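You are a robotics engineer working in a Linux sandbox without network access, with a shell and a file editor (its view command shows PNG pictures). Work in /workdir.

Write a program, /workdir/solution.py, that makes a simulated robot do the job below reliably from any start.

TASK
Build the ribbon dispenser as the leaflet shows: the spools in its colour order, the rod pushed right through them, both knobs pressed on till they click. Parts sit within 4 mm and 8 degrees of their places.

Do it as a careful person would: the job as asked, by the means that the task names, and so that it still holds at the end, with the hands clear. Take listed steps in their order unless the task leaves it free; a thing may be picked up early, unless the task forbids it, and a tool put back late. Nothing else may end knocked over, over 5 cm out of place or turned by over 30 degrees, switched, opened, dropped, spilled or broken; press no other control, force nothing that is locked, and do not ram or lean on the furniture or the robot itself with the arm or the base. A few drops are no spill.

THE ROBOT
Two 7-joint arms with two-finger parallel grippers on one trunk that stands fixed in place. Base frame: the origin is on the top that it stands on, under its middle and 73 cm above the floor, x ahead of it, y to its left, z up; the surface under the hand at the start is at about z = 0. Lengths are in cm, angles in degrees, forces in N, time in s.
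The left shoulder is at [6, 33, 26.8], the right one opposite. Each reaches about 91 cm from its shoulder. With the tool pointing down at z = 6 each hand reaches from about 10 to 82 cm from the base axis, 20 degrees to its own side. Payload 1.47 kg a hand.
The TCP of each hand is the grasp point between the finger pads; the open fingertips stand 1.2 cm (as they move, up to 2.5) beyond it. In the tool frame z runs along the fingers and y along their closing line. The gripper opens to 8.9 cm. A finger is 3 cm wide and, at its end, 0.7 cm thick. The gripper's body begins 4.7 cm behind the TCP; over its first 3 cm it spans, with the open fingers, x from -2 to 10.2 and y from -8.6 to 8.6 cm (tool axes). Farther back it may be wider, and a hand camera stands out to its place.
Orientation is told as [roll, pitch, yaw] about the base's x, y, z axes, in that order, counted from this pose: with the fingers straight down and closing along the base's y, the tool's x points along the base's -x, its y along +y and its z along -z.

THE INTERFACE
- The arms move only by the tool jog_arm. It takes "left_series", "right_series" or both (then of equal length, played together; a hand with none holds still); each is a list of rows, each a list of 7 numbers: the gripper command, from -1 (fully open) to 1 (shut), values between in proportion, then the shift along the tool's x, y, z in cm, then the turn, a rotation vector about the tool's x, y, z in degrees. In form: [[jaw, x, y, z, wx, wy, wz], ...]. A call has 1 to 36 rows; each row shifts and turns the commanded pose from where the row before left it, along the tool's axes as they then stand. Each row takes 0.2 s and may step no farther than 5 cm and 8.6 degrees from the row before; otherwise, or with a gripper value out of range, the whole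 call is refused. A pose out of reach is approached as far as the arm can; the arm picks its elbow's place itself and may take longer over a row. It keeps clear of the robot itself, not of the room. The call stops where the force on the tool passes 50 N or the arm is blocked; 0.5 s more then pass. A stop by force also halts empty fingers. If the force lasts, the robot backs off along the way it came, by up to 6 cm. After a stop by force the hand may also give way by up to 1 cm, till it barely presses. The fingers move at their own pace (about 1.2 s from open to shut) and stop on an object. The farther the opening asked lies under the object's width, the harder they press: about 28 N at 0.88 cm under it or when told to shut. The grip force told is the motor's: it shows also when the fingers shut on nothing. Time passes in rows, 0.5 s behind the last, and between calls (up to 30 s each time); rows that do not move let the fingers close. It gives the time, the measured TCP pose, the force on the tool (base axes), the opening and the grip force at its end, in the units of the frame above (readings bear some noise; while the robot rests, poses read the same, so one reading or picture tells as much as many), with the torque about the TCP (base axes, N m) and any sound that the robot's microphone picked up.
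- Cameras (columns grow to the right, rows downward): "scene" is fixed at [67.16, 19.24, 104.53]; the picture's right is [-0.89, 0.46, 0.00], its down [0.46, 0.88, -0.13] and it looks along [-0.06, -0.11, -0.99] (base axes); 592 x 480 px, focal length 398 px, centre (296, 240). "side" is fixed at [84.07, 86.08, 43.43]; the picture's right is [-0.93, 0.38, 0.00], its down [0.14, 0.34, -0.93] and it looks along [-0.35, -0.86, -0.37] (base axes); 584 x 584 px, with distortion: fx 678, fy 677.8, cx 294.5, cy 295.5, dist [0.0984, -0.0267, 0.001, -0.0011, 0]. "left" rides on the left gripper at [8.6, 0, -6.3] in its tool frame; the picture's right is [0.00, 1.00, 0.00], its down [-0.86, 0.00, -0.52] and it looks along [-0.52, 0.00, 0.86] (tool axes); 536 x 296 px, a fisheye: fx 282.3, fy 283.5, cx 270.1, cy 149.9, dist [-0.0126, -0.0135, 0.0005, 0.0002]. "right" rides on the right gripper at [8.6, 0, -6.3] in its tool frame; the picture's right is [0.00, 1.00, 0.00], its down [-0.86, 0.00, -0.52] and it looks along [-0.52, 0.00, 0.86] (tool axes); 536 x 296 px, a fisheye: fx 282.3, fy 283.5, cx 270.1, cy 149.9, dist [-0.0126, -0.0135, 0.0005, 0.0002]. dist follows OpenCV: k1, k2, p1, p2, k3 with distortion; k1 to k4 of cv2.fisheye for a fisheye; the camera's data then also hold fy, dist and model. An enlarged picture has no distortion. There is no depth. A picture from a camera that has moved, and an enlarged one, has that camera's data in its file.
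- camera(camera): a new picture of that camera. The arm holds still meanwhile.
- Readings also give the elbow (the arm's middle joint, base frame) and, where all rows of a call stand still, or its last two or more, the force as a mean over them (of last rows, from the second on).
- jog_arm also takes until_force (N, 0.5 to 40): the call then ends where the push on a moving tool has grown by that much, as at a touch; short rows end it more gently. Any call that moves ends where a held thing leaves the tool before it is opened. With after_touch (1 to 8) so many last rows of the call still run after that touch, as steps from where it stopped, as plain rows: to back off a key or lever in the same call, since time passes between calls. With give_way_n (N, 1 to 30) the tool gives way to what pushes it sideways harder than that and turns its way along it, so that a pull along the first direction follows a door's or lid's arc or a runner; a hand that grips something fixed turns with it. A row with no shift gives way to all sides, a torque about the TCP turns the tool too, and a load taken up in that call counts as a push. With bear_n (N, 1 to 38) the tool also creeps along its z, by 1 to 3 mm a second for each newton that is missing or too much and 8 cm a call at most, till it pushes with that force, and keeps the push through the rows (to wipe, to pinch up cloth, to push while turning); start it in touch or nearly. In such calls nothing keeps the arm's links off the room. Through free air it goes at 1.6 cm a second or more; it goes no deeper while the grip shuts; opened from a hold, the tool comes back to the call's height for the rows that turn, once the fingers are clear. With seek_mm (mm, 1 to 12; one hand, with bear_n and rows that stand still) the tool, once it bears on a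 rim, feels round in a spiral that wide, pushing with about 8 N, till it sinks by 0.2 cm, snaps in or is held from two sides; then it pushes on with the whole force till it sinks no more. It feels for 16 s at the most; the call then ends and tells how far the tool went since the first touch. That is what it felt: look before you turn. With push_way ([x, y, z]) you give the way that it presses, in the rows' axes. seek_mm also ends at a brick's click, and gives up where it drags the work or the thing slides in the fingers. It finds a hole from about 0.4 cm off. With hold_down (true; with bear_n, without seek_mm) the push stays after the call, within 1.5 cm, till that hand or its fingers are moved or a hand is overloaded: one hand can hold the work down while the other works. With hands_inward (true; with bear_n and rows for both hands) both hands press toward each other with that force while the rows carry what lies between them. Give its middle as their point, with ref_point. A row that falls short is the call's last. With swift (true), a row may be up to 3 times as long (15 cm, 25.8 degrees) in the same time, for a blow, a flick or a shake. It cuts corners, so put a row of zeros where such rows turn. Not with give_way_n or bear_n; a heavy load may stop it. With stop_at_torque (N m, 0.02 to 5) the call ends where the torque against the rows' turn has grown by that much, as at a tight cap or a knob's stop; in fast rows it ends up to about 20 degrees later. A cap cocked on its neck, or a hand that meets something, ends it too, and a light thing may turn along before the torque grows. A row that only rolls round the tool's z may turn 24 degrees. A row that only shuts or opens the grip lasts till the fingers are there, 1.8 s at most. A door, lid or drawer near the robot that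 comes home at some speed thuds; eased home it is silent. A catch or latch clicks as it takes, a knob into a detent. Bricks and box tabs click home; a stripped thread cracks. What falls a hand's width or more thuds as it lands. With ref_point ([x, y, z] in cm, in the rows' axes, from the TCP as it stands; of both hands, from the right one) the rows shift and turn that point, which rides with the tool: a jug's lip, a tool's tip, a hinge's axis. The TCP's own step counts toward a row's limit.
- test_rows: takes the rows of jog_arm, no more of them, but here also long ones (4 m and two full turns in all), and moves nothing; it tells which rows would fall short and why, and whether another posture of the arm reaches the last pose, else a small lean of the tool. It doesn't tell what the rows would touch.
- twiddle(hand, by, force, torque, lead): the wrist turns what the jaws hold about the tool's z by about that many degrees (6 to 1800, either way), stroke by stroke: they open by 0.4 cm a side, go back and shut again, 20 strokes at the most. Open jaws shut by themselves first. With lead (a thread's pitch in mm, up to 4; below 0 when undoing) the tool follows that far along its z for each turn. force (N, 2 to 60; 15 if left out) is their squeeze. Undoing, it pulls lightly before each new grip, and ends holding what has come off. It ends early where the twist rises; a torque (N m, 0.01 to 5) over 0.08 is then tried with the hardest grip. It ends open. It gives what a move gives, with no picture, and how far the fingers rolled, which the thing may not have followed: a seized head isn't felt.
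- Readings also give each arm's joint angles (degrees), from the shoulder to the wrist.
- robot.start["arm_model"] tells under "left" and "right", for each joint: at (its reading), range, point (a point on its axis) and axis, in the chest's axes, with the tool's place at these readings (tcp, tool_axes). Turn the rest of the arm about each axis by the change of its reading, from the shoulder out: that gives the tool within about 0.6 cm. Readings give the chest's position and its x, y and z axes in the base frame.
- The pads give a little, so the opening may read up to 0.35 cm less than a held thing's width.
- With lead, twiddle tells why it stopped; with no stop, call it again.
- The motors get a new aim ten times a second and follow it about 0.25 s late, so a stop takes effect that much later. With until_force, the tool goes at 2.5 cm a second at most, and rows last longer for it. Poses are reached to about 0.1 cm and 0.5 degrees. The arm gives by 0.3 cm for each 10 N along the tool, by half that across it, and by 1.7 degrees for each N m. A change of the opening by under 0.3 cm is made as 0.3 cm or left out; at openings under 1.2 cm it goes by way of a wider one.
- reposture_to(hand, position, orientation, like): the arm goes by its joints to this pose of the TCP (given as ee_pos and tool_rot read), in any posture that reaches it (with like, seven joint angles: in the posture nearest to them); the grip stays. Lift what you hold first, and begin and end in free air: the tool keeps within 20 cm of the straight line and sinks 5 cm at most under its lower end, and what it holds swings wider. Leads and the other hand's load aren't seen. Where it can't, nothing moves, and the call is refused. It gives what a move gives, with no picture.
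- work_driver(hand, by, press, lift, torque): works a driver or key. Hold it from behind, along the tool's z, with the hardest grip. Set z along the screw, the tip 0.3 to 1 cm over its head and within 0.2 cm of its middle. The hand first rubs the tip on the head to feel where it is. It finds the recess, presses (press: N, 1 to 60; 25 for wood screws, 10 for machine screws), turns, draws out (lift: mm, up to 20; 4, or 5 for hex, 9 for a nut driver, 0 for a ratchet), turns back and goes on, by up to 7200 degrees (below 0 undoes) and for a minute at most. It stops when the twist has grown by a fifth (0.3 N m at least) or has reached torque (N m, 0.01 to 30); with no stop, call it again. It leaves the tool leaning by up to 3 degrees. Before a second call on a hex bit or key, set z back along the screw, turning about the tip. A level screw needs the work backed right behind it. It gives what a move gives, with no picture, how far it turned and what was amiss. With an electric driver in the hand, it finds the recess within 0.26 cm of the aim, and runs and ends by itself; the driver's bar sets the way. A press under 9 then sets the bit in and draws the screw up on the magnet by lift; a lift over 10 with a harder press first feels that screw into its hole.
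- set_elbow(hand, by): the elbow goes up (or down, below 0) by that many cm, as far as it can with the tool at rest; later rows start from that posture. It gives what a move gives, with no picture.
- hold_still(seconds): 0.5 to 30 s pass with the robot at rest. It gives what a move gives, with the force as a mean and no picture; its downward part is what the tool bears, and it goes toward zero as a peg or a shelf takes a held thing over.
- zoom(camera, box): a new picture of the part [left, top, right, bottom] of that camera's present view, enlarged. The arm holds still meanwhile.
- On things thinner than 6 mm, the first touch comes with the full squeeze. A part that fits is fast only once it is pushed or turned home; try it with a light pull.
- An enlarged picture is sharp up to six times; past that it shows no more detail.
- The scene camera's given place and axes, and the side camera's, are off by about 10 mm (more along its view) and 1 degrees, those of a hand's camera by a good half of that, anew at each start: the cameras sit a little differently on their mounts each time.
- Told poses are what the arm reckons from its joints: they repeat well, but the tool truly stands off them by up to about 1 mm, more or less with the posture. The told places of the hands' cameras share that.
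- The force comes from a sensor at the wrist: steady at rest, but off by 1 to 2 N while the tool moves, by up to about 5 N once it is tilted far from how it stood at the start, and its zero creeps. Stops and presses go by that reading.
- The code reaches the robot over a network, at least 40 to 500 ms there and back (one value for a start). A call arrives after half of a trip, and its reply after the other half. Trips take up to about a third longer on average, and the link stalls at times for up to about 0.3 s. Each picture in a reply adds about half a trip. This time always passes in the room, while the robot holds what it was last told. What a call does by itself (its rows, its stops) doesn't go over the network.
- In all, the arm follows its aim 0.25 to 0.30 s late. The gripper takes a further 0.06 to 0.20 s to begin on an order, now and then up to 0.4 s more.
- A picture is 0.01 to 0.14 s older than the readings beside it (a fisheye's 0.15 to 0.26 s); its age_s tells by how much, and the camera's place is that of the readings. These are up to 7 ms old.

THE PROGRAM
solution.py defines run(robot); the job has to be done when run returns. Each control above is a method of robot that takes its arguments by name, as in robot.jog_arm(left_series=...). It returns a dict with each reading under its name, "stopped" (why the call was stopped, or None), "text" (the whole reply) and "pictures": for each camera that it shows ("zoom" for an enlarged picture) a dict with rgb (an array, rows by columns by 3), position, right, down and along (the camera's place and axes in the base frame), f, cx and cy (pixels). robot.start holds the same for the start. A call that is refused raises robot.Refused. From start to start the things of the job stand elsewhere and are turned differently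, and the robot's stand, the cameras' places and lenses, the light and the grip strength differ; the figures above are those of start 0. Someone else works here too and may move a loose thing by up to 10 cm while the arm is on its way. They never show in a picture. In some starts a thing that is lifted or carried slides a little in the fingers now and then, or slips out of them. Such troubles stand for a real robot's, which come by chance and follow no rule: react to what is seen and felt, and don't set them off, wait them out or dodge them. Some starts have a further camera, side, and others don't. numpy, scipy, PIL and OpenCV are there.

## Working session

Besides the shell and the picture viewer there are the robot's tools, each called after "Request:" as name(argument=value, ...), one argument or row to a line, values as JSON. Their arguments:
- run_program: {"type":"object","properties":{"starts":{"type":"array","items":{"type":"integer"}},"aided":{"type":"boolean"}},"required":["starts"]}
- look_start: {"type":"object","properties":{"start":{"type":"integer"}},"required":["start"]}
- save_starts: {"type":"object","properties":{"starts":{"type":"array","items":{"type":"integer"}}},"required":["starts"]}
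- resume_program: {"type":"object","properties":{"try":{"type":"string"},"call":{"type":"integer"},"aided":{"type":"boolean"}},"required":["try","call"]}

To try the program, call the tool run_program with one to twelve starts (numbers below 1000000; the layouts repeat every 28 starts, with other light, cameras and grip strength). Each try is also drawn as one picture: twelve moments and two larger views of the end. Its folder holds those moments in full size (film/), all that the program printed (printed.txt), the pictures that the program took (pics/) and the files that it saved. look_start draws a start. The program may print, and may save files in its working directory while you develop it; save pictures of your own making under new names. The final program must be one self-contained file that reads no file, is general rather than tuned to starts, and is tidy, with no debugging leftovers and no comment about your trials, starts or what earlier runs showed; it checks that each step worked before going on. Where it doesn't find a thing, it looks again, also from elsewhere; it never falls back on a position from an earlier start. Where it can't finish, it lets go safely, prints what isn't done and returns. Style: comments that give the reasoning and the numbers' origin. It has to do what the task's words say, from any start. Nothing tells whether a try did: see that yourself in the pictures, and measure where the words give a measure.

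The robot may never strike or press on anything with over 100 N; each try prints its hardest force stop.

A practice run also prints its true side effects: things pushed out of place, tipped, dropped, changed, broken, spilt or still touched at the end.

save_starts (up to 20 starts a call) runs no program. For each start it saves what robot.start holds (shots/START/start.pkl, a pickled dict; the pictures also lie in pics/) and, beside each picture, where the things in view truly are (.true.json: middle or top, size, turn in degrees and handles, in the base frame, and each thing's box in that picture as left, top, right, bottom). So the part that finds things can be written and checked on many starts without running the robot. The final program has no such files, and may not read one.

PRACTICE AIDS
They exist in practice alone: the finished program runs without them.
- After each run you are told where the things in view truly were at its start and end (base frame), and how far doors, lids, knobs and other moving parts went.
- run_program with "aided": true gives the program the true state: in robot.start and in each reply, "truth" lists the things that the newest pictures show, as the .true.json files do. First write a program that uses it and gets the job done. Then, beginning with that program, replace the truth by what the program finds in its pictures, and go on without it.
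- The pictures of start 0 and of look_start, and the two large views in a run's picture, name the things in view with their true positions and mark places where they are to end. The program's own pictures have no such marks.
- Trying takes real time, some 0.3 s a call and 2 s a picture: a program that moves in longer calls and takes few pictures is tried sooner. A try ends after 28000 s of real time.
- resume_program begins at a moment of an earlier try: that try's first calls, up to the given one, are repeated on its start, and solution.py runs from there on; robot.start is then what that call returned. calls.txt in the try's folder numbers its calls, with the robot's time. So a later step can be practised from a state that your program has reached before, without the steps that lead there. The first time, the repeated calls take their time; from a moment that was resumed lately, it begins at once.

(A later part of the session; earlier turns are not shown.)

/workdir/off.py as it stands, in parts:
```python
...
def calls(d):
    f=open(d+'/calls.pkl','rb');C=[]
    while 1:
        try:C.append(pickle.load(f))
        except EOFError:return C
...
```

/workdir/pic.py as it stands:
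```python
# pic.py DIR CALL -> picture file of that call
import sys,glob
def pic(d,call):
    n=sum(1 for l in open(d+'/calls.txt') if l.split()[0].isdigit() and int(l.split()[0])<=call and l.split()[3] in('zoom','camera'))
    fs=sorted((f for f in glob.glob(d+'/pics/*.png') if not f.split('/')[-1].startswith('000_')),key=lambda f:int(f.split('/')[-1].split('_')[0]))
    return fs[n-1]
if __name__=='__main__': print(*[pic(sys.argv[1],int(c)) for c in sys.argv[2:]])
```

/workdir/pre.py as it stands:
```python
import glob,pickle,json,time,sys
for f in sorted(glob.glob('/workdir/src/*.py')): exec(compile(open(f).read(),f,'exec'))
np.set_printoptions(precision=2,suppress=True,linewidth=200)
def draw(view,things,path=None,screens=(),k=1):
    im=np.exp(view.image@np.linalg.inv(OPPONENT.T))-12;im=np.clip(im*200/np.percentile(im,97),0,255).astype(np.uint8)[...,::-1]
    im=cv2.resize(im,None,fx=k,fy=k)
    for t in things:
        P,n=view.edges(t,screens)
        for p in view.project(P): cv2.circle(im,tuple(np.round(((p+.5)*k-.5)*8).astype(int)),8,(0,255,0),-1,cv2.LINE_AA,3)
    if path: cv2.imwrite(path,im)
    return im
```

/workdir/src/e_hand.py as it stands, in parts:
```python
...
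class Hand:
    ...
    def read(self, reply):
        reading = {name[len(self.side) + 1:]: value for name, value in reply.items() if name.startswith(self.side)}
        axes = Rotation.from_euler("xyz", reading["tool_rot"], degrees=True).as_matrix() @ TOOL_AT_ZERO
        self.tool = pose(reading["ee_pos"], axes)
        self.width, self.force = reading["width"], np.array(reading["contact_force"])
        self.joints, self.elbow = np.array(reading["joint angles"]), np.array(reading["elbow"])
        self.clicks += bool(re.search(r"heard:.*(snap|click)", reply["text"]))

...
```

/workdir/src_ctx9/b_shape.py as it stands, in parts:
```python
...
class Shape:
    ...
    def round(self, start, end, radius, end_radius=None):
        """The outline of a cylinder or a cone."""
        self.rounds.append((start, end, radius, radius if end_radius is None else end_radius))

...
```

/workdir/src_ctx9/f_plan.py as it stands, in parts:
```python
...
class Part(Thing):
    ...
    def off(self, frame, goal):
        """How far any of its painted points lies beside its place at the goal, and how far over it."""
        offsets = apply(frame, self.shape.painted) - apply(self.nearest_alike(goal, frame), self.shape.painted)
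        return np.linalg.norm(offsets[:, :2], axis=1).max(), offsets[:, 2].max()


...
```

Request:
run_program(
  starts=[2873,2814,2818,2820,2821,2822,2823,2824,2825,2801],
)

```text
start 2873: the program ran to its end; ended at 1093 s after 618 calls; force stops 0; side effects: none; picture: runs/039_start2873/film.png
truly, at the start (base frame, cm): dispenser end plate middle [75.0, -41.0, 4.7], turned 135.0 degrees; dispenser end plate middle [70.7, -36.7, 4.7], turned 135.0 degrees; red ribbon spool middle [79.2, -26.6, 4.0], turned 135.0 degrees; orange ribbon spool middle [44.0, 8.7, 4.0], turned 135.0 degrees; yellow ribbon spool middle [85.2, -32.5, 4.0], turned 135.0 degrees; green ribbon spool middle [50.0, 2.7, 4.0], turned 135.0 degrees; teal ribbon spool middle [76.3, -23.6, 4.0], turned 135.0 degrees; blue ribbon spool middle [38.1, 14.6, 4.0], turned 135.0 degrees; purple ribbon spool middle [88.1, -35.5, 4.0], turned 135.0 degrees; pink ribbon spool middle [41.0, 11.6, 4.0], turned 135.0 degrees; white ribbon spool middle [82.2, -29.5, 4.0], turned 135.0 degrees; black ribbon spool middle [47.0, 5.7, 4.0], turned 135.0 degrees; dispenser rod middle [60.8, -12.8, 3.1], turned 135.0 degrees; ribbon guide bar middle [65.1, -8.5, 1.6], turned 135.0 degrees; push-on knob middle [41.0, -1.4, 2.0], turned 135.0 degrees; push-on knob middle [36.1, 3.5, 2.0], turned 135.0 degrees
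truly, at the end (base frame, cm): dispenser end plate middle [42.6, -12.8, 4.9], turned 135.0 degrees; dispenser end plate middle [60.7, -30.9, 4.9], turned 135.0 degrees; red ribbon spool middle [59.2, -29.2, 4.8], turned 135.0 degrees; orange ribbon spool middle [57.5, -27.8, 4.8], turned 135.0 degrees; yellow ribbon spool middle [55.9, -26.0, 4.8], turned 135.0 degrees; green ribbon spool middle [54.1, -24.5, 4.8], turned 135.0 degrees; teal ribbon spool middle [52.5, -22.7, 4.8], turned 135.0 degrees; blue ribbon spool middle [50.7, -21.0, 4.8], turned 135.0 degrees; purple ribbon spool middle [49.0, -19.5, 4.8], turned 135.0 degrees; pink ribbon spool middle [47.3, -17.7, 4.8], turned 135.0 degrees; white ribbon spool middle [45.9, -15.9, 4.8], turned 135.0 degrees; black ribbon spool middle [44.1, -14.4, 4.8], turned 135.0 degrees; dispenser rod middle [51.4, -21.6, 4.6], turned 135.0 degrees; ribbon guide bar middle [55.3, -18.1, 4.1], turned 135.0 degrees; push-on knob middle [47.9, -10.7, 5.5], turned 120.0 degrees; push-on knob middle [62.8, -25.6, 5.5], turned 90.0 degrees
The dispenser is built.

start 2814: the program ran to its end; ended at 945 s after 530 calls; force stops 0; side effects: none; picture: runs/039_start2814/film.png
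truly, at the start (base frame, cm): dispenser end plate middle [44.0, -32.0, 4.7], turned 90.0 degrees; dispenser end plate middle [44.0, -26.0, 4.7], turned 90.0 degrees; red ribbon spool middle [57.2, -24.8, 4.0], turned 90.0 degrees; orange ribbon spool middle [57.3, 25.0, 4.0], turned 90.0 degrees; yellow ribbon spool middle [57.2, -33.2, 4.0], turned 90.0 degrees; green ribbon spool middle [57.3, 16.6, 4.0], turned 90.0 degrees; teal ribbon spool middle [57.2, -20.6, 4.0], turned 90.0 degrees; blue ribbon spool middle [57.3, 33.4, 4.0], turned 90.0 degrees; purple ribbon spool middle [57.2, -37.4, 4.0], turned 90.0 degrees; pink ribbon spool middle [57.3, 29.2, 4.0], turned 90.0 degrees; white ribbon spool middle [57.2, -29.0, 4.0], turned 90.0 degrees; black ribbon spool middle [57.3, 20.8, 4.0], turned 90.0 degrees; dispenser rod middle [53.9, -2.1, 3.1], turned 90.0 degrees; ribbon guide bar middle [60.0, -2.0, 1.6], turned 90.0 degrees; push-on knob middle [48.0, 20.0, 2.0], turned 90.0 degrees; push-on knob middle [48.0, 27.0, 2.0], turned 90.0 degrees
truly, at the end (base frame, cm): dispenser end plate middle [41.0, 10.8, 4.9], turned 90.0 degrees; dispenser end plate middle [41.0, -14.8, 4.9], turned 90.0 degrees; red ribbon spool middle [41.1, -12.7, 4.8], turned 90.0 degrees; orange ribbon spool middle [40.8, -10.2, 4.8], turned 90.0 degrees; yellow ribbon spool middle [41.0, -8.0, 4.8], turned 90.0 degrees; green ribbon spool middle [41.1, -5.6, 4.8], turned 91.0 degrees; teal ribbon spool middle [40.9, -3.2, 4.8], turned 90.0 degrees; blue ribbon spool middle [40.8, -0.7, 4.8], turned 90.0 degrees; purple ribbon spool middle [41.1, 1.5, 4.8], turned 90.0 degrees; pink ribbon spool middle [41.3, 3.8, 4.8], turned 90.0 degrees; white ribbon spool middle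 [40.9, 6.2, 4.8], turned 90.0 degrees; black ribbon spool middle [40.8, 8.7, 4.8], turned 90.0 degrees; dispenser rod middle [53.9, -2.1, 3.1], turned 90.0 degrees; ribbon guide bar middle [60.0, -2.0, 1.6], turned 90.0 degrees; push-on knob middle [48.0, 20.0, 2.0], turned 90.0 degrees; push-on knob middle [48.0, 27.0, 2.0], turned 90.0 degrees
Stopped: the left arm fell short: held back or out of reach
Not done: rod, guide bar, first knob, second knob.

start 2818: the program ran to its end; ended at 2459 s after 1612 calls; force stops 0; side effects: none; picture: runs/039_start2818/film.png
truly, at the start (base frame, cm): dispenser end plate middle [44.0, -32.0, 4.7], turned 90.0 degrees; dispenser end plate middle [44.0, -26.0, 4.7], turned 90.0 degrees; red ribbon spool middle [57.2, -24.8, 4.0], turned 90.0 degrees; orange ribbon spool middle [57.3, 25.0, 4.0], turned 90.0 degrees; yellow ribbon spool middle [57.2, -33.2, 4.0], turned 90.0 degrees; green ribbon spool middle [57.3, 16.6, 4.0], turned 90.0 degrees; teal ribbon spool middle [57.2, -20.6, 4.0], turned 90.0 degrees; blue ribbon spool middle [57.3, 33.4, 4.0], turned 90.0 degrees; purple ribbon spool middle [57.2, -37.4, 4.0], turned 90.0 degrees; pink ribbon spool middle [57.3, 29.2, 4.0], turned 90.0 degrees; white ribbon spool middle [57.2, -29.0, 4.0], turned 90.0 degrees; black ribbon spool middle [57.3, 20.8, 4.0], turned 90.0 degrees; dispenser rod middle [53.9, -2.1, 3.1], turned 90.0 degrees; ribbon guide bar middle [60.0, -2.0, 1.6], turned 90.0 degrees; push-on knob middle [48.0, 20.0, 2.0], turned 90.0 degrees; push-on knob middle [48.0, 27.0, 2.0], turned 90.0 degrees
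truly, at the end (base frame, cm): dispenser end plate middle [41.9, -33.9, 4.9], turned 94.0 degrees; dispenser end plate middle [39.9, -8.4, 4.9], turned 94.0 degrees; red ribbon spool middle [41.8, -31.6, 4.8], turned 94.0 degrees; orange ribbon spool middle [41.6, -29.3, 4.8], turned 94.0 degrees; yellow ribbon spool middle [41.4, -27.0, 4.8], turned 94.0 degrees; green ribbon spool middle [41.2, -24.6, 4.8], turned 94.0 degrees; teal ribbon spool middle [40.8, -22.2, 4.8], turned 94.0 degrees; blue ribbon spool middle [40.7, -19.9, 4.8], turned 94.0 degrees; purple ribbon spool middle [40.7, -17.6, 4.8], turned 94.0 degrees; pink ribbon spool middle [40.4, -15.2, 4.8], turned 94.0 degrees; white ribbon spool middle [40.3, -12.9, 4.8], turned 94.0 degrees; black ribbon spool middle [40.0, -10.5, 4.8], turned 94.0 degrees; dispenser rod middle [41.2, 11.1, 1.5], turned 90.0 degrees; ribbon guide bar middle [59.8, -19.5, 1.6], turned 94.0 degrees; push-on knob middle [46.2, 1.5, 2.0], turned 94.0 degrees; push-on knob middle [45.7, 8.5, 2.0], turned 94.0 degrees
rod: the rod doesn't go through
rod: the left arm fell short: stopped in row 6 (left hand): the held thing left the tool; the commanded pose is now the measured one
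rod: no grasp for the rod where it lay
rod: no grasp for the rod where it lay
rod: no grasp for the rod where it lay
rod: no grasp for the rod where it lay
rod: no grasp for the rod where it lay
Stopped: the rod can't be put in its place
Not done: rod, guide bar, first knob, second knob.

start 2820: the program ran to its end; ended at 1006 s after 608 calls; force stops 0; side effects: none; picture: runs/039_start2820/film.png
truly, at the start (base frame, cm): dispenser end plate middle [44.0, -32.0, 4.7], turned 90.0 degrees; dispenser end plate middle [44.0, -26.0, 4.7], turned 90.0 degrees; red ribbon spool middle [57.2, -24.8, 4.0], turned 90.0 degrees; orange ribbon spool middle [57.3, 25.0, 4.0], turned 90.0 degrees; yellow ribbon spool middle [57.2, -33.2, 4.0], turned 90.0 degrees; green ribbon spool middle [57.3, 16.6, 4.0], turned 90.0 degrees; teal ribbon spool middle [57.2, -20.6, 4.0], turned 90.0 degrees; blue ribbon spool middle [57.3, 33.4, 4.0], turned 90.0 degrees; purple ribbon spool middle [57.2, -37.4, 4.0], turned 90.0 degrees; pink ribbon spool middle [57.3, 29.2, 4.0], turned 90.0 degrees; white ribbon spool middle [57.2, -29.0, 4.0], turned 90.0 degrees; black ribbon spool middle [57.3, 20.8, 4.0], turned 90.0 degrees; dispenser rod middle [53.9, -2.1, 3.1], turned 90.0 degrees; ribbon guide bar middle [60.0, -2.0, 1.6], turned 90.0 degrees; push-on knob middle [48.0, 20.0, 2.0], turned 90.0 degrees; push-on knob middle [48.0, 27.0, 2.0], turned 90.0 degrees
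truly, at the end (base frame, cm): dispenser end plate middle [41.0, -14.8, 4.9], turned 90.0 degrees; dispenser end plate middle [41.1, 10.8, 4.9], turned 90.0 degrees; red ribbon spool middle [41.0, -12.7, 4.8], turned 90.0 degrees; orange ribbon spool middle [40.8, -10.2, 4.8], turned 90.0 degrees; yellow ribbon spool middle [41.1, -7.9, 4.8], turned 90.0 degrees; green ribbon spool middle [40.9, -5.6, 4.8], turned 90.0 degrees; teal ribbon spool middle [41.0, -3.3, 4.8], turned 90.0 degrees; blue ribbon spool middle [41.2, -0.9, 4.8], turned 90.0 degrees; purple ribbon spool middle [41.0, 1.5, 4.8], turned 90.0 degrees; pink ribbon spool middle [41.0, 3.8, 4.8], turned 90.0 degrees; white ribbon spool middle [41.1, 6.2, 4.8], turned 90.0 degrees; black ribbon spool middle [40.9, 8.6, 4.8], turned 90.0 degrees; dispenser rod middle [41.1, -1.7, 4.6], turned 90.0 degrees; ribbon guide bar middle [46.3, -2.1, 4.1], turned 90.0 degrees; push-on knob middle [46.2, -12.6, 5.5], turned 62.0 degrees; push-on knob middle [46.3, 8.4, 5.5], turned 60.0 degrees
The dispenser is built.

start 2821: the program ran to its end; ended at 1127 s after 589 calls; force stops 0; side effects: none; picture: runs/039_start2821/film.png
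truly, at the start (base frame, cm): dispenser end plate middle [44.0, -32.0, 4.7], turned 90.0 degrees; dispenser end plate middle [44.0, -26.0, 4.7], turned 90.0 degrees; red ribbon spool middle [57.2, -24.8, 4.0], turned 90.0 degrees; orange ribbon spool middle [57.3, 25.0, 4.0], turned 90.0 degrees; yellow ribbon spool middle [57.2, -33.2, 4.0], turned 90.0 degrees; green ribbon spool middle [57.3, 16.6, 4.0], turned 90.0 degrees; teal ribbon spool middle [57.2, -20.6, 4.0], turned 90.0 degrees; blue ribbon spool middle [57.3, 33.4, 4.0], turned 90.0 degrees; purple ribbon spool middle [57.2, -37.4, 4.0], turned 90.0 degrees; pink ribbon spool middle [57.3, 29.2, 4.0], turned 90.0 degrees; white ribbon spool middle [57.2, -29.0, 4.0], turned 90.0 degrees; black ribbon spool middle [57.3, 20.8, 4.0], turned 90.0 degrees; dispenser rod middle [53.9, -2.1, 3.1], turned 90.0 degrees; ribbon guide bar middle [60.0, -2.0, 1.6], turned 90.0 degrees; push-on knob middle [48.0, 20.0, 2.0], turned 90.0 degrees; push-on knob middle [48.0, 27.0, 2.0], turned 90.0 degrees
truly, at the end (base frame, cm): dispenser end plate middle [41.0, -14.9, 4.9], turned 90.0 degrees; dispenser end plate middle [41.1, 10.7, 4.9], turned 90.0 degrees; red ribbon spool middle [40.9, -12.7, 4.8], turned 90.0 degrees; orange ribbon spool middle [40.9, -10.4, 4.8], turned 90.0 degrees; yellow ribbon spool middle [41.0, -8.0, 4.8], turned 90.0 degrees; green ribbon spool middle [41.1, -5.7, 4.8], turned 90.0 degrees; teal ribbon spool middle [40.9, -3.3, 4.8], turned 90.0 degrees; blue ribbon spool middle [41.0, -1.0, 4.8], turned 90.0 degrees; purple ribbon spool middle [40.9, 1.4, 4.8], turned 90.0 degrees; pink ribbon spool middle [40.9, 3.8, 4.8], turned 90.0 degrees; white ribbon spool middle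 [40.9, 6.2, 4.8], turned 89.0 degrees; black ribbon spool middle [41.0, 8.5, 4.8], turned 90.0 degrees; dispenser rod middle [41.1, -1.8, 4.6], turned 90.0 degrees; ribbon guide bar middle [46.3, -2.1, 4.1], turned 90.0 degrees; push-on knob middle [46.2, -12.6, 5.5], turned 61.0 degrees; push-on knob middle [46.3, 8.4, 5.5], turned 60.0 degrees
The dispenser is built.

start 2822: the program ran to its end; ended at 1068 s after 570 calls; force stops 0; side effects: none; picture: runs/039_start2822/film.png
truly, at the start (base frame, cm): dispenser end plate middle [44.0, -22.0, 4.7], turned 90.0 degrees; dispenser end plate middle [44.0, -16.0, 4.7], turned 90.0 degrees; red ribbon spool middle [57.2, -14.8, 4.0], turned 90.0 degrees; orange ribbon spool middle [57.3, 35.0, 4.0], turned 90.0 degrees; yellow ribbon spool middle [57.2, -23.2, 4.0], turned 90.0 degrees; green ribbon spool middle [57.3, 26.6, 4.0], turned 90.0 degrees; teal ribbon spool middle [57.3, -10.6, 4.0], turned 90.0 degrees; blue ribbon spool middle [57.3, 43.4, 4.0], turned 90.0 degrees; purple ribbon spool middle [57.2, -27.4, 4.0], turned 90.0 degrees; pink ribbon spool middle [57.3, 39.2, 4.0], turned 90.0 degrees; white ribbon spool middle [57.2, -19.0, 4.0], turned 90.0 degrees; black ribbon spool middle [57.3, 30.8, 4.0], turned 90.0 degrees; dispenser rod middle [53.9, 7.9, 3.1], turned 90.0 degrees; ribbon guide bar middle [60.0, 8.0, 1.6], turned 90.0 degrees; push-on knob middle [48.0, 30.0, 2.0], turned 90.0 degrees; push-on knob middle [48.0, 37.0, 2.0], turned 90.0 degrees
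truly, at the end (base frame, cm): dispenser end plate middle [41.0, -4.9, 4.9], turned 90.0 degrees; dispenser end plate middle [41.0, 20.7, 4.9], turned 90.0 degrees; red ribbon spool middle [40.9, -2.7, 4.8], turned 90.0 degrees; orange ribbon spool middle [41.0, -0.3, 4.8], turned 90.0 degrees; yellow ribbon spool middle [41.1, 2.1, 4.8], turned 90.0 degrees; green ribbon spool middle [40.9, 4.4, 4.8], turned 90.0 degrees; teal ribbon spool middle [41.0, 6.7, 4.8], turned 90.0 degrees; blue ribbon spool middle [40.8, 9.2, 4.8], turned 90.0 degrees; purple ribbon spool middle [41.0, 11.5, 4.8], turned 90.0 degrees; pink ribbon spool middle [41.0, 13.9, 4.8], turned 90.0 degrees; white ribbon spool middle [41.0, 16.2, 4.8], turned 90.0 degrees; black ribbon spool middle [41.0, 18.6, 4.8], turned 90.0 degrees; dispenser rod middle [41.0, 8.3, 4.6], turned 90.0 degrees; ribbon guide bar middle [46.3, 7.9, 4.1], turned 90.0 degrees; push-on knob middle [46.2, -2.5, 5.5], turned 60.0 degrees; push-on knob middle [46.2, 18.5, 5.5], turned 61.0 degrees
The dispenser is built.

start 2823: the program ran to its end; ended at 1107 s after 696 calls; force stops 0; side effects: none; picture: runs/039_start2823/film.png
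truly, at the start (base frame, cm): dispenser end plate middle [44.0, -32.0, 4.7], turned 90.0 degrees; dispenser end plate middle [44.0, -26.0, 4.7], turned 90.0 degrees; red ribbon spool middle [57.3, -24.8, 4.0], turned 90.0 degrees; orange ribbon spool middle [57.3, 25.0, 4.0], turned 90.0 degrees; yellow ribbon spool middle [57.3, -33.2, 4.0], turned 90.0 degrees; green ribbon spool middle [57.3, 16.6, 4.0], turned 90.0 degrees; teal ribbon spool middle [57.3, -20.6, 4.0], turned 90.0 degrees; blue ribbon spool middle [57.3, 33.4, 4.0], turned 90.0 degrees; purple ribbon spool middle [57.3, -37.4, 4.0], turned 90.0 degrees; pink ribbon spool middle [57.3, 29.2, 4.0], turned 90.0 degrees; white ribbon spool middle [57.3, -29.0, 4.0], turned 90.0 degrees; black ribbon spool middle [57.3, 20.8, 4.0], turned 90.0 degrees; dispenser rod middle [53.9, -2.0, 3.1], turned 90.0 degrees; ribbon guide bar middle [60.0, -2.0, 1.6], turned 90.0 degrees; push-on knob middle [48.0, 20.0, 2.0], turned 90.0 degrees; push-on knob middle [48.0, 27.0, 2.0], turned 90.0 degrees
truly, at the end (base frame, cm): dispenser end plate middle [41.0, -14.9, 4.9], turned 90.0 degrees; dispenser end plate middle [41.1, 10.7, 4.9], turned 90.0 degrees; red ribbon spool middle [41.0, -12.7, 4.8], turned 90.0 degrees; orange ribbon spool middle [40.9, -10.3, 4.8], turned 90.0 degrees; yellow ribbon spool middle [40.9, -8.0, 4.8], turned 90.0 degrees; green ribbon spool middle [41.0, -5.6, 4.8], turned 90.0 degrees; teal ribbon spool middle [41.1, -3.2, 4.8], turned 90.0 degrees; blue ribbon spool middle [41.0, -0.9, 4.8], turned 90.0 degrees; purple ribbon spool middle [40.9, 1.4, 4.8], turned 90.0 degrees; pink ribbon spool middle [41.0, 3.9, 4.8], turned 90.0 degrees; white ribbon spool middle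 [41.1, 6.2, 4.8], turned 90.0 degrees; black ribbon spool middle [41.1, 8.6, 4.8], turned 90.0 degrees; dispenser rod middle [41.0, -1.7, 4.6], turned 89.0 degrees; ribbon guide bar middle [46.2, -2.1, 4.1], turned 90.0 degrees; push-on knob middle [46.2, -12.6, 5.5], turned 60.0 degrees; push-on knob middle [46.3, 8.4, 5.5], turned 60.0 degrees
The dispenser is built.

start 2824: the program ran to its end; ended at 1018 s after 696 calls; force stops 0; side effects: none; picture: runs/039_start2824/film.png
truly, at the start (base frame, cm): dispenser end plate middle [44.0, -32.0, 4.7], turned 90.0 degrees; dispenser end plate middle [44.0, -26.0, 4.7], turned 90.0 degrees; red ribbon spool middle [57.2, -24.8, 4.0], turned 90.0 degrees; orange ribbon spool middle [57.3, 25.0, 4.0], turned 90.0 degrees; yellow ribbon spool middle [57.2, -33.2, 4.0], turned 90.0 degrees; green ribbon spool middle [57.3, 16.6, 4.0], turned 90.0 degrees; teal ribbon spool middle [57.2, -20.6, 4.0], turned 90.0 degrees; blue ribbon spool middle [57.3, 33.4, 4.0], turned 90.0 degrees; purple ribbon spool middle [57.2, -37.4, 4.0], turned 90.0 degrees; pink ribbon spool middle [57.3, 29.2, 4.0], turned 90.0 degrees; white ribbon spool middle [57.2, -29.0, 4.0], turned 90.0 degrees; black ribbon spool middle [57.3, 20.8, 4.0], turned 90.0 degrees; dispenser rod middle [53.9, -2.1, 3.1], turned 90.0 degrees; ribbon guide bar middle [60.0, -2.0, 1.6], turned 90.0 degrees; push-on knob middle [48.0, 20.0, 2.0], turned 90.0 degrees; push-on knob middle [48.0, 27.0, 2.0], turned 90.0 degrees
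truly, at the end (base frame, cm): dispenser end plate middle [41.0, -14.9, 4.9], turned 90.0 degrees; dispenser end plate middle [41.1, 10.7, 4.9], turned 90.0 degrees; red ribbon spool middle [41.0, -12.8, 4.8], turned 90.0 degrees; orange ribbon spool middle [40.9, -10.3, 4.8], turned 90.0 degrees; yellow ribbon spool middle [40.9, -8.0, 4.8], turned 90.0 degrees; green ribbon spool middle [41.1, -5.6, 4.8], turned 90.0 degrees; teal ribbon spool middle [41.0, -3.2, 4.8], turned 90.0 degrees; blue ribbon spool middle [40.9, -0.9, 4.8], turned 90.0 degrees; purple ribbon spool middle [41.0, 1.4, 4.8], turned 90.0 degrees; pink ribbon spool middle [40.9, 3.8, 4.8], turned 90.0 degrees; white ribbon spool middle [40.9, 6.2, 4.8], turned 90.0 degrees; black ribbon spool middle [41.0, 8.6, 4.8], turned 90.0 degrees; dispenser rod middle [41.0, -1.7, 4.6], turned 90.0 degrees; ribbon guide bar middle [46.2, -2.1, 4.1], turned 90.0 degrees; push-on knob middle [46.2, -12.6, 5.5], turned 59.0 degrees; push-on knob middle [46.3, 8.4, 5.5], turned 60.0 degrees
The dispenser is built.

start 2825: the program ran to its end; ended at 1215 s after 707 calls; force stops 0; side effects: none; picture: runs/039_start2825/film.png
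truly, at the start (base frame, cm): dispenser end plate middle [44.0, -32.0, 4.7], turned 90.0 degrees; dispenser end plate middle [44.0, -26.0, 4.7], turned 90.0 degrees; red ribbon spool middle [57.2, -24.8, 4.0], turned 90.0 degrees; orange ribbon spool middle [57.3, 25.0, 4.0], turned 90.0 degrees; yellow ribbon spool middle [57.2, -33.2, 4.0], turned 90.0 degrees; green ribbon spool middle [57.3, 16.6, 4.0], turned 90.0 degrees; teal ribbon spool middle [57.2, -20.6, 4.0], turned 90.0 degrees; blue ribbon spool middle [57.3, 33.4, 4.0], turned 90.0 degrees; purple ribbon spool middle [57.2, -37.4, 4.0], turned 90.0 degrees; pink ribbon spool middle [57.3, 29.2, 4.0], turned 90.0 degrees; white ribbon spool middle [57.2, -29.0, 4.0], turned 90.0 degrees; black ribbon spool middle [57.3, 20.8, 4.0], turned 90.0 degrees; dispenser rod middle [53.9, -2.1, 3.1], turned 90.0 degrees; ribbon guide bar middle [60.0, -2.0, 1.6], turned 90.0 degrees; push-on knob middle [48.0, 20.0, 2.0], turned 90.0 degrees; push-on knob middle [48.0, 27.0, 2.0], turned 90.0 degrees
truly, at the end (base frame, cm): dispenser end plate middle [41.0, -14.9, 4.9], turned 90.0 degrees; dispenser end plate middle [41.1, 10.7, 4.9], turned 90.0 degrees; red ribbon spool middle [41.1, -12.8, 4.8], turned 90.0 degrees; orange ribbon spool middle [41.0, -10.4, 4.8], turned 90.0 degrees; yellow ribbon spool middle [41.0, -8.0, 4.8], turned 90.0 degrees; green ribbon spool middle [41.2, -5.7, 4.8], turned 90.0 degrees; teal ribbon spool middle [41.1, -3.3, 4.8], turned 90.0 degrees; blue ribbon spool middle [41.1, -0.9, 4.8], turned 90.0 degrees; purple ribbon spool middle [41.0, 1.5, 4.8], turned 90.0 degrees; pink ribbon spool middle [41.0, 3.7, 4.8], turned 90.0 degrees; white ribbon spool middle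 [40.9, 6.1, 4.8], turned 90.0 degrees; black ribbon spool middle [40.9, 8.5, 4.8], turned 90.0 degrees; dispenser rod middle [40.9, -1.7, 4.6], turned 90.0 degrees; ribbon guide bar middle [46.2, -2.1, 4.1], turned 90.0 degrees; push-on knob middle [46.3, -12.6, 5.5], turned 60.0 degrees; push-on knob middle [46.2, 8.4, 5.5], turned 60.0 degrees
The dispenser is built.

start 2801: the program ran to its end; ended at 1075 s after 713 calls; force stops 0; side effects: none; picture: runs/039_start2801/film.png
truly, at the start (base frame, cm): dispenser end plate middle [44.0, -32.0, 4.7], turned 90.0 degrees; dispenser end plate middle [44.0, -26.0, 4.7], turned 90.0 degrees; red ribbon spool middle [57.2, -24.8, 4.0], turned 90.0 degrees; orange ribbon spool middle [57.3, 25.0, 4.0], turned 90.0 degrees; yellow ribbon spool middle [57.2, -33.2, 4.0], turned 90.0 degrees; green ribbon spool middle [57.3, 16.6, 4.0], turned 90.0 degrees; teal ribbon spool middle [57.2, -20.6, 4.0], turned 90.0 degrees; blue ribbon spool middle [57.3, 33.4, 4.0], turned 90.0 degrees; purple ribbon spool middle [57.2, -37.4, 4.0], turned 90.0 degrees; pink ribbon spool middle [57.3, 29.2, 4.0], turned 90.0 degrees; white ribbon spool middle [57.2, -29.0, 4.0], turned 90.0 degrees; black ribbon spool middle [57.3, 20.8, 4.0], turned 90.0 degrees; dispenser rod middle [53.9, -2.1, 3.1], turned 90.0 degrees; ribbon guide bar middle [60.0, -2.0, 1.6], turned 90.0 degrees; push-on knob middle [48.0, 20.0, 2.0], turned 90.0 degrees; push-on knob middle [48.0, 27.0, 2.0], turned 90.0 degrees
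truly, at the end (base frame, cm): dispenser end plate middle [41.0, -14.9, 4.9], turned 90.0 degrees; dispenser end plate middle [41.1, 10.7, 4.9], turned 90.0 degrees; red ribbon spool middle [41.0, -12.7, 4.8], turned 90.0 degrees; orange ribbon spool middle [41.1, -10.3, 4.8], turned 90.0 degrees; yellow ribbon spool middle [40.9, -8.0, 4.8], turned 90.0 degrees; green ribbon spool middle [41.1, -5.6, 4.8], turned 90.0 degrees; teal ribbon spool middle [41.0, -3.2, 4.8], turned 90.0 degrees; blue ribbon spool middle [41.0, -0.9, 4.8], turned 90.0 degrees; purple ribbon spool middle [40.9, 1.4, 4.8], turned 89.0 degrees; pink ribbon spool middle [41.0, 3.9, 4.8], turned 90.0 degrees; white ribbon spool middle [41.1, 6.2, 4.8], turned 90.0 degrees; black ribbon spool middle [41.1, 8.5, 4.8], turned 90.0 degrees; dispenser rod middle [40.9, -1.7, 4.6], turned 90.0 degrees; ribbon guide bar middle [46.2, -2.1, 4.1], turned 90.0 degrees; push-on knob middle [46.2, -12.6, 5.5], turned 61.0 degrees; push-on knob middle [46.3, 8.4, 5.5], turned 61.0 degrees
The dispenser is built.
```

```bash
cd /workdir; grep -c leant runs/039*/log.txt | tr '\n' ' '; tail -12 runs/039_start2814/log.txt | cut -c1-240; echo; sed -n '/== rod 0/,/== rod 2/p' runs/039_start2818/log.txt | grep -v "repostured\| load" | cut -c1-150 | head -90; grep inspect runs/039_start2818/log.txt | sed 's/([^)]*\.\([0-9][0-9]\)[0-9]*)/.\1/g' | cut -c1-100
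```

```text
runs/039_start2801/log.txt:0 runs/039_start2814/log.txt:0 runs/039_start2818/log.txt:0 runs/039_start2820/log.txt:0 runs/039_start2821/log.txt:0 runs/039_start2822/log.txt:0 runs/039_start2823/log.txt:0 runs/039_start2824/log.txt:0 runs/039_start2825/log.txt:0 runs/039_start2873/log.txt:0   repostured left [175.3 -62.7 -92.7  88.  -62.6  88.3  48.9] [175.3 -62.7 -92.7  88.  -62.6  88.3  48.9] [32.5  29.89 39.99]
  repostured left [175.3 -62.7 -92.7  88.  -62.6  88.3  48.9] [175.3 -62.7 -92.7  88.  -62.6  88.3  48.9] [32.5  29.89 39.99]
  repostured left [175.3 -62.7 -92.7  88.  -62.6  88.3  48.9] [175.3 -62.7 -92.7  88.  -62.6  88.3  48.9] [32.5  29.89 39.99]
  repostured left [175.3 -62.7 -92.7  88.  -62.6  88.3  48.9] [175.3 -62.7 -92.7  88.  -62.6  88.3  48.9] [32.5  29.89 39.99]
  repostured left [168.5 -61.1 -90.   93.7 -61.2  87.8  50.1] [ 169.6  -48.7 -100.8   95.   -48.8   78.1   44.6] [29.2  32.02 45.39]
  repostured left [ 169.6  -48.7 -100.8   95.   -48.8   78.1   44.6] [ 174.2  -37.6 -113.    96.3  -36.2   70.7   37.7] [25.91 30.2  48.81]
  repostured left [ 174.2  -37.6 -113.    96.3  -36.2   70.7   37.7] [ 174.6  -36.9 -114.    96.4  -35.3   70.2   37.2] [25.59 30.   49.  ]
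  repostured left [ 174.6  -36.9 -114.    96.4  -35.3   70.2   37.2] [ 174.6  -36.8 -113.9   96.4  -35.3   70.2   37.2] [25.59 30.   49.  ]
  repostured left [ 98.2 -33.4 -65.3 117.3 -30.3  79.6  26.9] [ 62.1 -13.8 -40.4 118.9  -9.3  72.1   9.3] [ 7.48 37.29 56.19]
  repostured left [ 62.1 -13.8 -40.4 118.9  -9.3  72.1   9.3] [ 39.4 -11.  -20.1 119.1  -3.9  71.4   4.8] [ 6.5  34.91 56.5 ]
  repostured left [ 39.4 -11.  -20.1 119.1  -3.9  71.4   4.8] [ 17.5 -10.3   0.1 119.1   0.   71.2   1.4] [ 5.9  33.   56.62]
END 530 945.1 [0, 0]

== rod 0 call 484 t 748.2
 off rod 12.88 -1.7
plan rod left 3.58 (([-0.02, -0.  ,  0.  ]), (-66.8074639909395)) (([ 0., -0.,  0.]), (-60.38111202613196)) 1537 2
measure rod 0.85 [53.96 10.77  3.08] [ 0.06  0.05 -0.    0.    0.    0.28]
 at False [-0.02  0.02  0.07  0.2   0.08 -0.07] [-0.6  0.3  0.3]
 grip 1.75 [-0.4  0.3  0.7]
 tip 0.75 [ 0.02 -0.13 -0.05] 0.26 [ 0.01  0.57 -2.07]
 push True [[0.04, 29.04, -0.02], [0.01, 1.14, -0.06]] [-0.3  0.4  0. ]
 tip 0.69 [ 0.02 -0.12 -0.07] 0.15 [-0.1   0.14 -2.09]
 push True [[0.01, 29.04, -0.01], [-0.02, 1.14, -0.0]] [-0.6  0.5  0.4]
 tip 0.78 [ 0.01 -0.12 -0.05] 0.13 [ 0.25 -0.03 -1.99]
 push True [[0.03, 29.06, 0.01], [0.05, 1.16, 0.16]] [-0.3  0.5  0. ]
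 tip 0.76 [-0.   -0.14 -0.1 ] 0.13 [ 0.54  0.17 -1.8 ]
 push True [[-0.08, 29.04, 0.04], [-0.08, 1.14, -0.1]] [-0.1  0.7 -0.1]
 tip 0.79 [ 0.01 -0.11 -0.04] 0.19 [ 0.55  0.09 -1.63]
 push True [[0.04, 29.02, 0.02], [-0.16, 1.12, -0.02]] [-0.1  0.4 -0.1]
 tip 0.58 [ 0.   -0.12 -0.1 ] 0.17 [ 0.29  0.   -2.06]
 push True [[-0.01, 29.04, 0.05], [0.23, 1.14, 0.01]] [-0.2  0.  -0.3]
MISHAP the rod doesn't go through 739
 slid 0.66 [-0.    0.04 -0.46  0.01  0.   -0.02]
 base 0.02 113 [ 0. -0.  0.] 0.15 [ 0.07 -0.41  0.  ]
== rod 1 call 752 t 1077.5
examine rod 0.76 [12.87 13.39 -0.06 -1.23 -0.    0.31]
   colours [([4.44, 0.85, 0.33]), ([4.55, 0.73, 0.31]), ([4.35, 0.68, 0.33])]
 off rod 12.87 -1.57
plan rod left 5.59 (([ -1.2, -10. ,   0. ]), (-67.19670889556663)) (([ 0., -0.,  0.]), (-60.38111202560012)) 1504 21
measure rod 0.84 [53.98 11.68  3.22] [ 0.08  0.38  0.01 -0.01  0.   -0.14]
 at True [ 0.02 -0.02 -0.28 -0.   -0.16 -0.08] [0.1 0.  0.7]
 grip 1.82 [-0.4  0.4  1.1]
 tip 0.06 [ 0.13 -0.21 -0.34] 0.58 [ 0.08 -0.22 -0.21]
 push False [[-0.03, 20.96, 0.06], [-0.05, -6.94, 0.14]] [-0.5  0.1  0.2]
 push False [[0.02, 12.63, -0.07], [-0.04, -15.27, -0.04]] [-0.3  0.1  0.3]
 push True [[-0.01, 8.96, -0.05], [0.08, -18.94, -0.07]] [-0.5  2.   0.4]
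 tip 0.06 [ 0.16 -0.18 -0.25] 0.57 [ 0.27 -0.2  -0.35]
 push False [[0.05, 21.17, 0.02], [0.09, -6.73, 0.0]] [-0.4  0.3  0. ]
 push False [[0.03, 12.97, -0.0], [0.09, -14.93, -0.02]] [-0.7  0.1  0.4]
 push True [[-0.02, 8.94, 0.01], [0.06, -18.96, -0.01]] [-0.6  2.   0.4]
 tip 0.05 [ 0.15 -0.25 -0.25] 0.58 [ 0.28 -0.19 -0.52]
 push False [[0.04, 20.9, 0.02], [0.08, -7.0, 0.2]] [-0.8  0.   0.1]
 push False [[0.04, 12.6, 0.12], [0.08, -15.3, 0.3]] [-0.8  0.2  0.4]
 push True [[0.0, 8.9, -0.0], [-0.07, -19.0, 0.22]] [-0.6  1.9  0.2]
 tip 0.06 [ 0.06 -0.3  -0.23] 0.56 [ 0.28 -0.2  -0.65]
 push False [[0.01, 21.06, -0.04], [0.12, -6.84, -0.15]] [-0.8  0.2  0.2]
 push False [[0.06, 13.06, -0.1], [0.15, -14.84, -0.21]] [-0.9  0.2  0.2]
   #1007 jog_arm stopped in row 6 (left hand): the held thing left the tool; the commanded pose is now the measured one
MISHAP the left arm fell short: stopped in row 6 (left hand): the held thing left the tool; the commanded pose is now the measured one 1007
== rod 2 call 1009 t 1472.1
 inspect red spool 0.89 280 .11, .01)
 inspect orange spool 0.85 337 .07, .01)
 inspect yellow spool 0.88 445 .07, .00)
 inspect green spool 0.86 502 .03, .00)
 inspect teal spool 0.88 658 .17, .01)
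 inspect blue spool 0.86 680 .13, .01)
 inspect purple spool 0.87 576 .13, .01)
 inspect pink spool 0.86 452 .10, .02)
 inspect white spool 0.77 336 .07, .03)
 inspect black spool 0.9 278 .00, .02)
 inspect first end plate 0.84 148 .01, .00)
 inspect second end plate 0.77 148 .04, .00)
```

```bash
cd /workdir && sed -n '/== rod 0/,/ tip /p' runs/039_start2818/log.txt | cut -c1-170 | head -14; ls runs/039_start2818/*.jpg | sort -V | head -4; python3 - <<'E'
exec(open('/workdir/off.py').read())
d='/workdir/runs/039_start2818'
for n,name,k,r in calls(d):
    if 490<=n<=560 and name=='jog_arm' and 'left_series' in k:
        print(n,r['left_ee_pos'],r['left_tool_rot'],r['left_contact_force'],r['left_ft_torque'],r['left_width'],k.get('until_force'),len(k['left_series']),'S' if r['stopped'] else '')
f=sorted(glob.glob(d+'/tip*.jpg'),key=lambda s:(int(s.split('tip')[-1].split('_')[0]),s))
cv2.imwrite('/workdir/v.png',np.hstack([cv2.resize(cv2.imread(x),(400,400)) for x in (f[0],f[1],f[3])]))
E
```

```text
== rod 0 call 484 t 748.2
 off rod 12.88 -1.7
plan rod left 3.58 (([-0.02, -0.  ,  0.  ]), (-66.8074639909395)) (([ 0., -0.,  0.]), (-60.38111202613196)) 1537 2
measure rod 0.85 [53.96 10.77  3.08] [ 0.06  0.05 -0.    0.    0.    0.28]
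 at False [-0.02  0.02  0.07  0.2   0.08 -0.07] [-0.6  0.3  0.3]
 grip 1.75 [-0.4  0.3  0.7]
 load 0.63 [-0.03 -0.01  0.   -0.    0.    0.08] 1.75
  repostured right [32.3 20.3  7.3 93.9 -0.1 80.8 16.8] [ 65.6  23.2 -32.8  93.6  13.2  82.4   7.1] [ 15.   -20.02  52.01]
  repostured right [ 65.6  32.6 -18.5  86.6  13.   69.2 -32.7] [ 50.2  31.2   1.6  87.2   1.8  67.9 -25.6] [ 18.5  -17.79  49.19]
 tip 0.75 [ 0.02 -0.13 -0.05] 0.26 [ 0.01  0.57 -2.07]
runs/039_start2818/tip536_0.jpg
runs/039_start2818/tip536_1.jpg
runs/039_start2818/tip577_0.jpg
runs/039_start2818/tip577_1.jpg
490 [53.93, 12.69, 4.36] [-0.2, 0.1, 90.5] [-0.6, 0.3, 0.3] [-0.07, -0.1, -0.01] 3.0 6 3 
491 [53.92, 12.69, 4.38] [-0.2, 0.1, 90.5] [-0.4, 0.3, 0.7] [-0.06, -0.08, -0.01] 1.75 None 3 
492 [53.95, 12.65, 6.88] [-0.2, 0.0, 90.5] [-0.4, 0.4, -0.1] [-0.03, -0.08, -0.01] 1.75 12 5 
493 [44.73, 34.4, 12.14] [0.1, -0.2, 90.4] [-0.5, 0.3, -0.3] [-0.01, -0.08, -0.01] 1.75 None 18 
494 [41.15, 43.21, 6.1] [0.0, -0.1, 90.2] [-0.3, 0.3, 0.1] [-0.01, -0.06, -0.01] 1.75 None 10 
495 [41.08, 42.2, 6.12] [0.1, -0.2, 90.2] [-0.4, 2.7, 0.1] [0.01, -0.08, -0.02] 1.75 None 4 
498 [41.08, 42.23, 6.08] [0.2, 0.5, 90.2] [-0.5, 1.1, 0.1] [-0.04, -0.09, -0.02] 1.75 None 1 
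499 [41.06, 42.22, 6.08] [0.2, 0.2, 89.5] [-1.4, 2.5, 0.5] [0.02, -0.13, -0.17] 1.75 None 6 
500 [41.04, 42.17, 6.14] [-0.1, 0.0, 90.0] [-0.6, 2.5, 0.7] [-0.13, -0.06, -0.11] 1.75 None 6 
537 [41.08, 42.1, 6.07] [-0.1, 0.0, 90.1] [-0.3, 0.4, 0.0] [0.0, -0.07, -0.01] 1.75 4.0 36 S
540 [41.02, 42.2, 6.06] [0.2, 0.2, 90.5] [-0.3, 0.3, 0.1] [-0.01, -0.08, -0.01] 1.75 None 1 
541 [41.01, 42.1, 6.11] [0.1, 0.1, 90.2] [-0.5, 1.3, 0.4] [0.01, -0.07, -0.06] 1.75 None 6 
```

View /workdir/v.png

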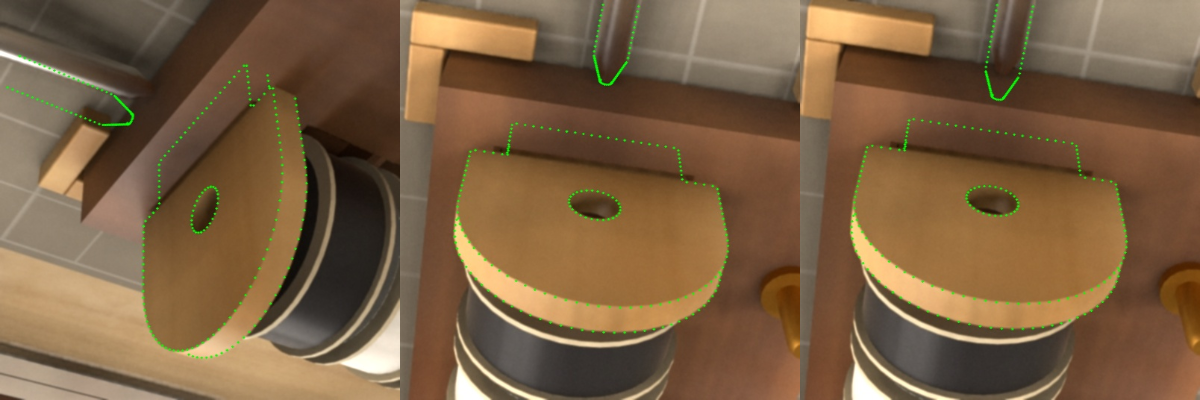

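```bash
cd /workdir; python3 - <<'E'
exec(open('/workdir/off.py').read())
d='/workdir/runs/039_start2818'
for n,name,k,r in calls(d):
    if 739<=n<=752 and name=='jog_arm' and 'left_series' in k:
        print(n,r['left_ee_pos'],r['left_contact_force'],k.get('until_force'),len(k['left_series']),'S' if r['stopped'] else '')
f=sorted(glob.glob(d+'/film/*.png')); print([x.split('/')[-1] for x in f])
cv2.imwrite('/workdir/v.png',np.hstack([cv2.imread(x) for x in (f[7],f[8])]))
d='/workdir/runs/039_start2814'; last=None
for n,name,k,r in calls(d):
    j=np.array(r['left_joint angles'])
    if n>380 and (last is None or np.abs(j-last)[:3].max()>8): print(n,name[:4],np.round(r['left_ee_pos']),np.round(r['left_tool_rot']),j.round(),np.round(r['left_elbow'])); last=j
E
```

```text
739 [41.01, 42.09, 6.14] [-0.2, 0.0, -0.3] 6.5 36 S
740 [41.02, 42.06, 8.56] [-0.2, -0.2, -0.5] 12 5 
741 [51.65, 18.58, 11.96] [2.0, 10.5, 1.2] None 18 
742 [51.73, 18.38, 11.92] [3.9, 13.8, 1.9] None 1 
743 [53.52, 11.81, 6.84] [-0.4, 0.1, 1.2] None 8 
744 [54.01, 12.79, 6.84] [-0.1, -0.1, 0.4] None 1 
745 [53.96, 12.79, 5.39] [0.0, 0.2, 1.3] 6 4 
750 [53.97, 12.78, 5.0] [-0.2, 0.5, 1.3] 4 18 S
751 [53.97, 12.77, 5.0] [-0.2, -0.1, 0.7] None 3 
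752 [53.9, 12.79, 9.99] [0.0, -0.4, 0.4] None 5 
['00_0s.png', '01_47s.png', '02_122s.png', '03_219s.png', '04_341s.png', '05_653s.png', '06_805s.png', '07_1099s.png', '08_1358s.png', '09_1657s.png', '10_2279s.png', '11_2459s.png']
381 jog_ [48. 50. 38.] [  -0.    0. -180.] [  4.  -5. -24.  97.  -2.  88. -20.] [ 9. 35. 56.]
401 jog_ [54. 32. 21.] [   0.    0. -124.] [ 11.   2. -11. 117.   0.  61.  56.] [12. 33. 56.]
403 jog_ [56. 26. 15.] [   0.   -0. -104.] [ 16.  12.  -8. 116.   3.  52.  82.] [17. 31. 54.]
404 repo [56. 26. 15.] [   0.   -1. -104.] [ 55.  17. -50. 116.  17.  54.  72.] [16. 25. 54.]
406 jog_ [57. 21. 10.] [ -0.  -0. -90.] [ 55.  27. -46. 112.  25.  51.  86.] [19. 22. 51.]
416 jog_ [41.  9.  9.] [ -0.  -0. -90.] [ 80.   6. -46. 137.   7.  39. 118.] [11. 27. 56.]
438 jog_ [45. 30. 25.] [   0.   -0. -136.] [ 69. -32. -54. 129. -27.  73.  71.] [ 5. 47. 53.]
439 jog_ [48. 50. 38.] [  0.   0. 180.] [ 79. -40. -69.  94. -37. 100.   8.] [ 8. 51. 51.]
440 repo [48. 50. 38.] [   0.    0. -180.] [ 99. -69. -52.  90. -64. 124.  25.] [14. 58. 40.]
491 jog_ [47. 24. 30.] [ -0.  -0. 166.] [114. -65. -60. 113. -55. 105.  44.] [20. 55. 41.]
492 repo [47. 24. 30.] [ -0.   0. 166.] [132. -90. -47. 111. -72. 130.  56.] [29. 52. 30.]
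494 repo [47. 24. 29.] [ -0.   0. 166.] [125. -81. -53. 112. -66. 120.  52.] [26. 54. 34.]
495 jog_ [45. -0. 21.] [ -0.   0. 152.] [159. -77. -71. 101. -73. 105.  56.] [34. 39. 35.]
496 repo [45. -0. 21.] [  0.   0. 152.] [154. -62. -81. 103. -61.  92.  52.] [31. 39. 41.]
497 repo [45. -0. 21.] [ -0.   0. 152.] [153. -49. -89. 104. -50.  82.  46.] [28. 39. 46.]
498 repo [45. -0. 21.] [ -0.   0. 152.] [ 154.  -33. -100.  106.  -35.   72.   36.] [23. 36. 51.]
499 repo [45. -0. 21.] [ -0.  -0. 152.] [ 162.  -21. -114.  107.  -21.   66.   27.] [19. 32. 53.]
500 repo [45. -0. 21.] [ -0.  -0. 152.] [ 172.  -16. -127.  107.  -14.   64.   22.] [17. 30. 54.]
503 jog_ [45. -7. 19.] [ -0.  -0. 149.] [ 176.  -33. -118.   97.  -31.   69.   34.] [24. 30. 50.]
506 jog_ [ 45. -10.  18.] [  0.   0. 147.] [ 175.  -48. -105.   91.  -48.   78.   43.] [29. 30. 45.]
510 jog_ [ 45. -11.  18.] [  0.   0. 147.] [175. -65. -91.  88. -65.  90.  50.] [33. 30. 39.]
522 repo [45. -8. 19.] [  0.   0. 148.] [ 170.  -49. -101.   95.  -49.   78.   45.] [29. 32. 45.]
523 repo [45. -8. 19.] [  0.   0. 148.] [ 174.  -38. -113.   96.  -36.   71.   38.] [26. 30. 49.]
526 jog_ [46. 20. 28.] [  0.  -0. 164.] [ 98. -33. -65. 117. -30.  80.  27.] [13. 47. 53.]
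527 repo [46. 20. 28.] [  0.  -0. 164.] [ 62. -14. -40. 119.  -9.  72.   9.] [ 7. 37. 56.]
528 repo [46. 20. 28.] [  0.   0. 164.] [ 39. -11. -20. 119.  -4.  71.   5.] [ 6. 35. 56.]
529 repo [46. 20. 28.] [  0.  -0. 164.] [ 18. -10.   0. 119.   0.  71.   1.] [ 6. 33. 57.]
530 jog_ [48. 50. 38.] [  -0.    0. -180.] [  0.  -4. -21.  97.  -2.  88. -21.] [ 9. 35. 56.]
```

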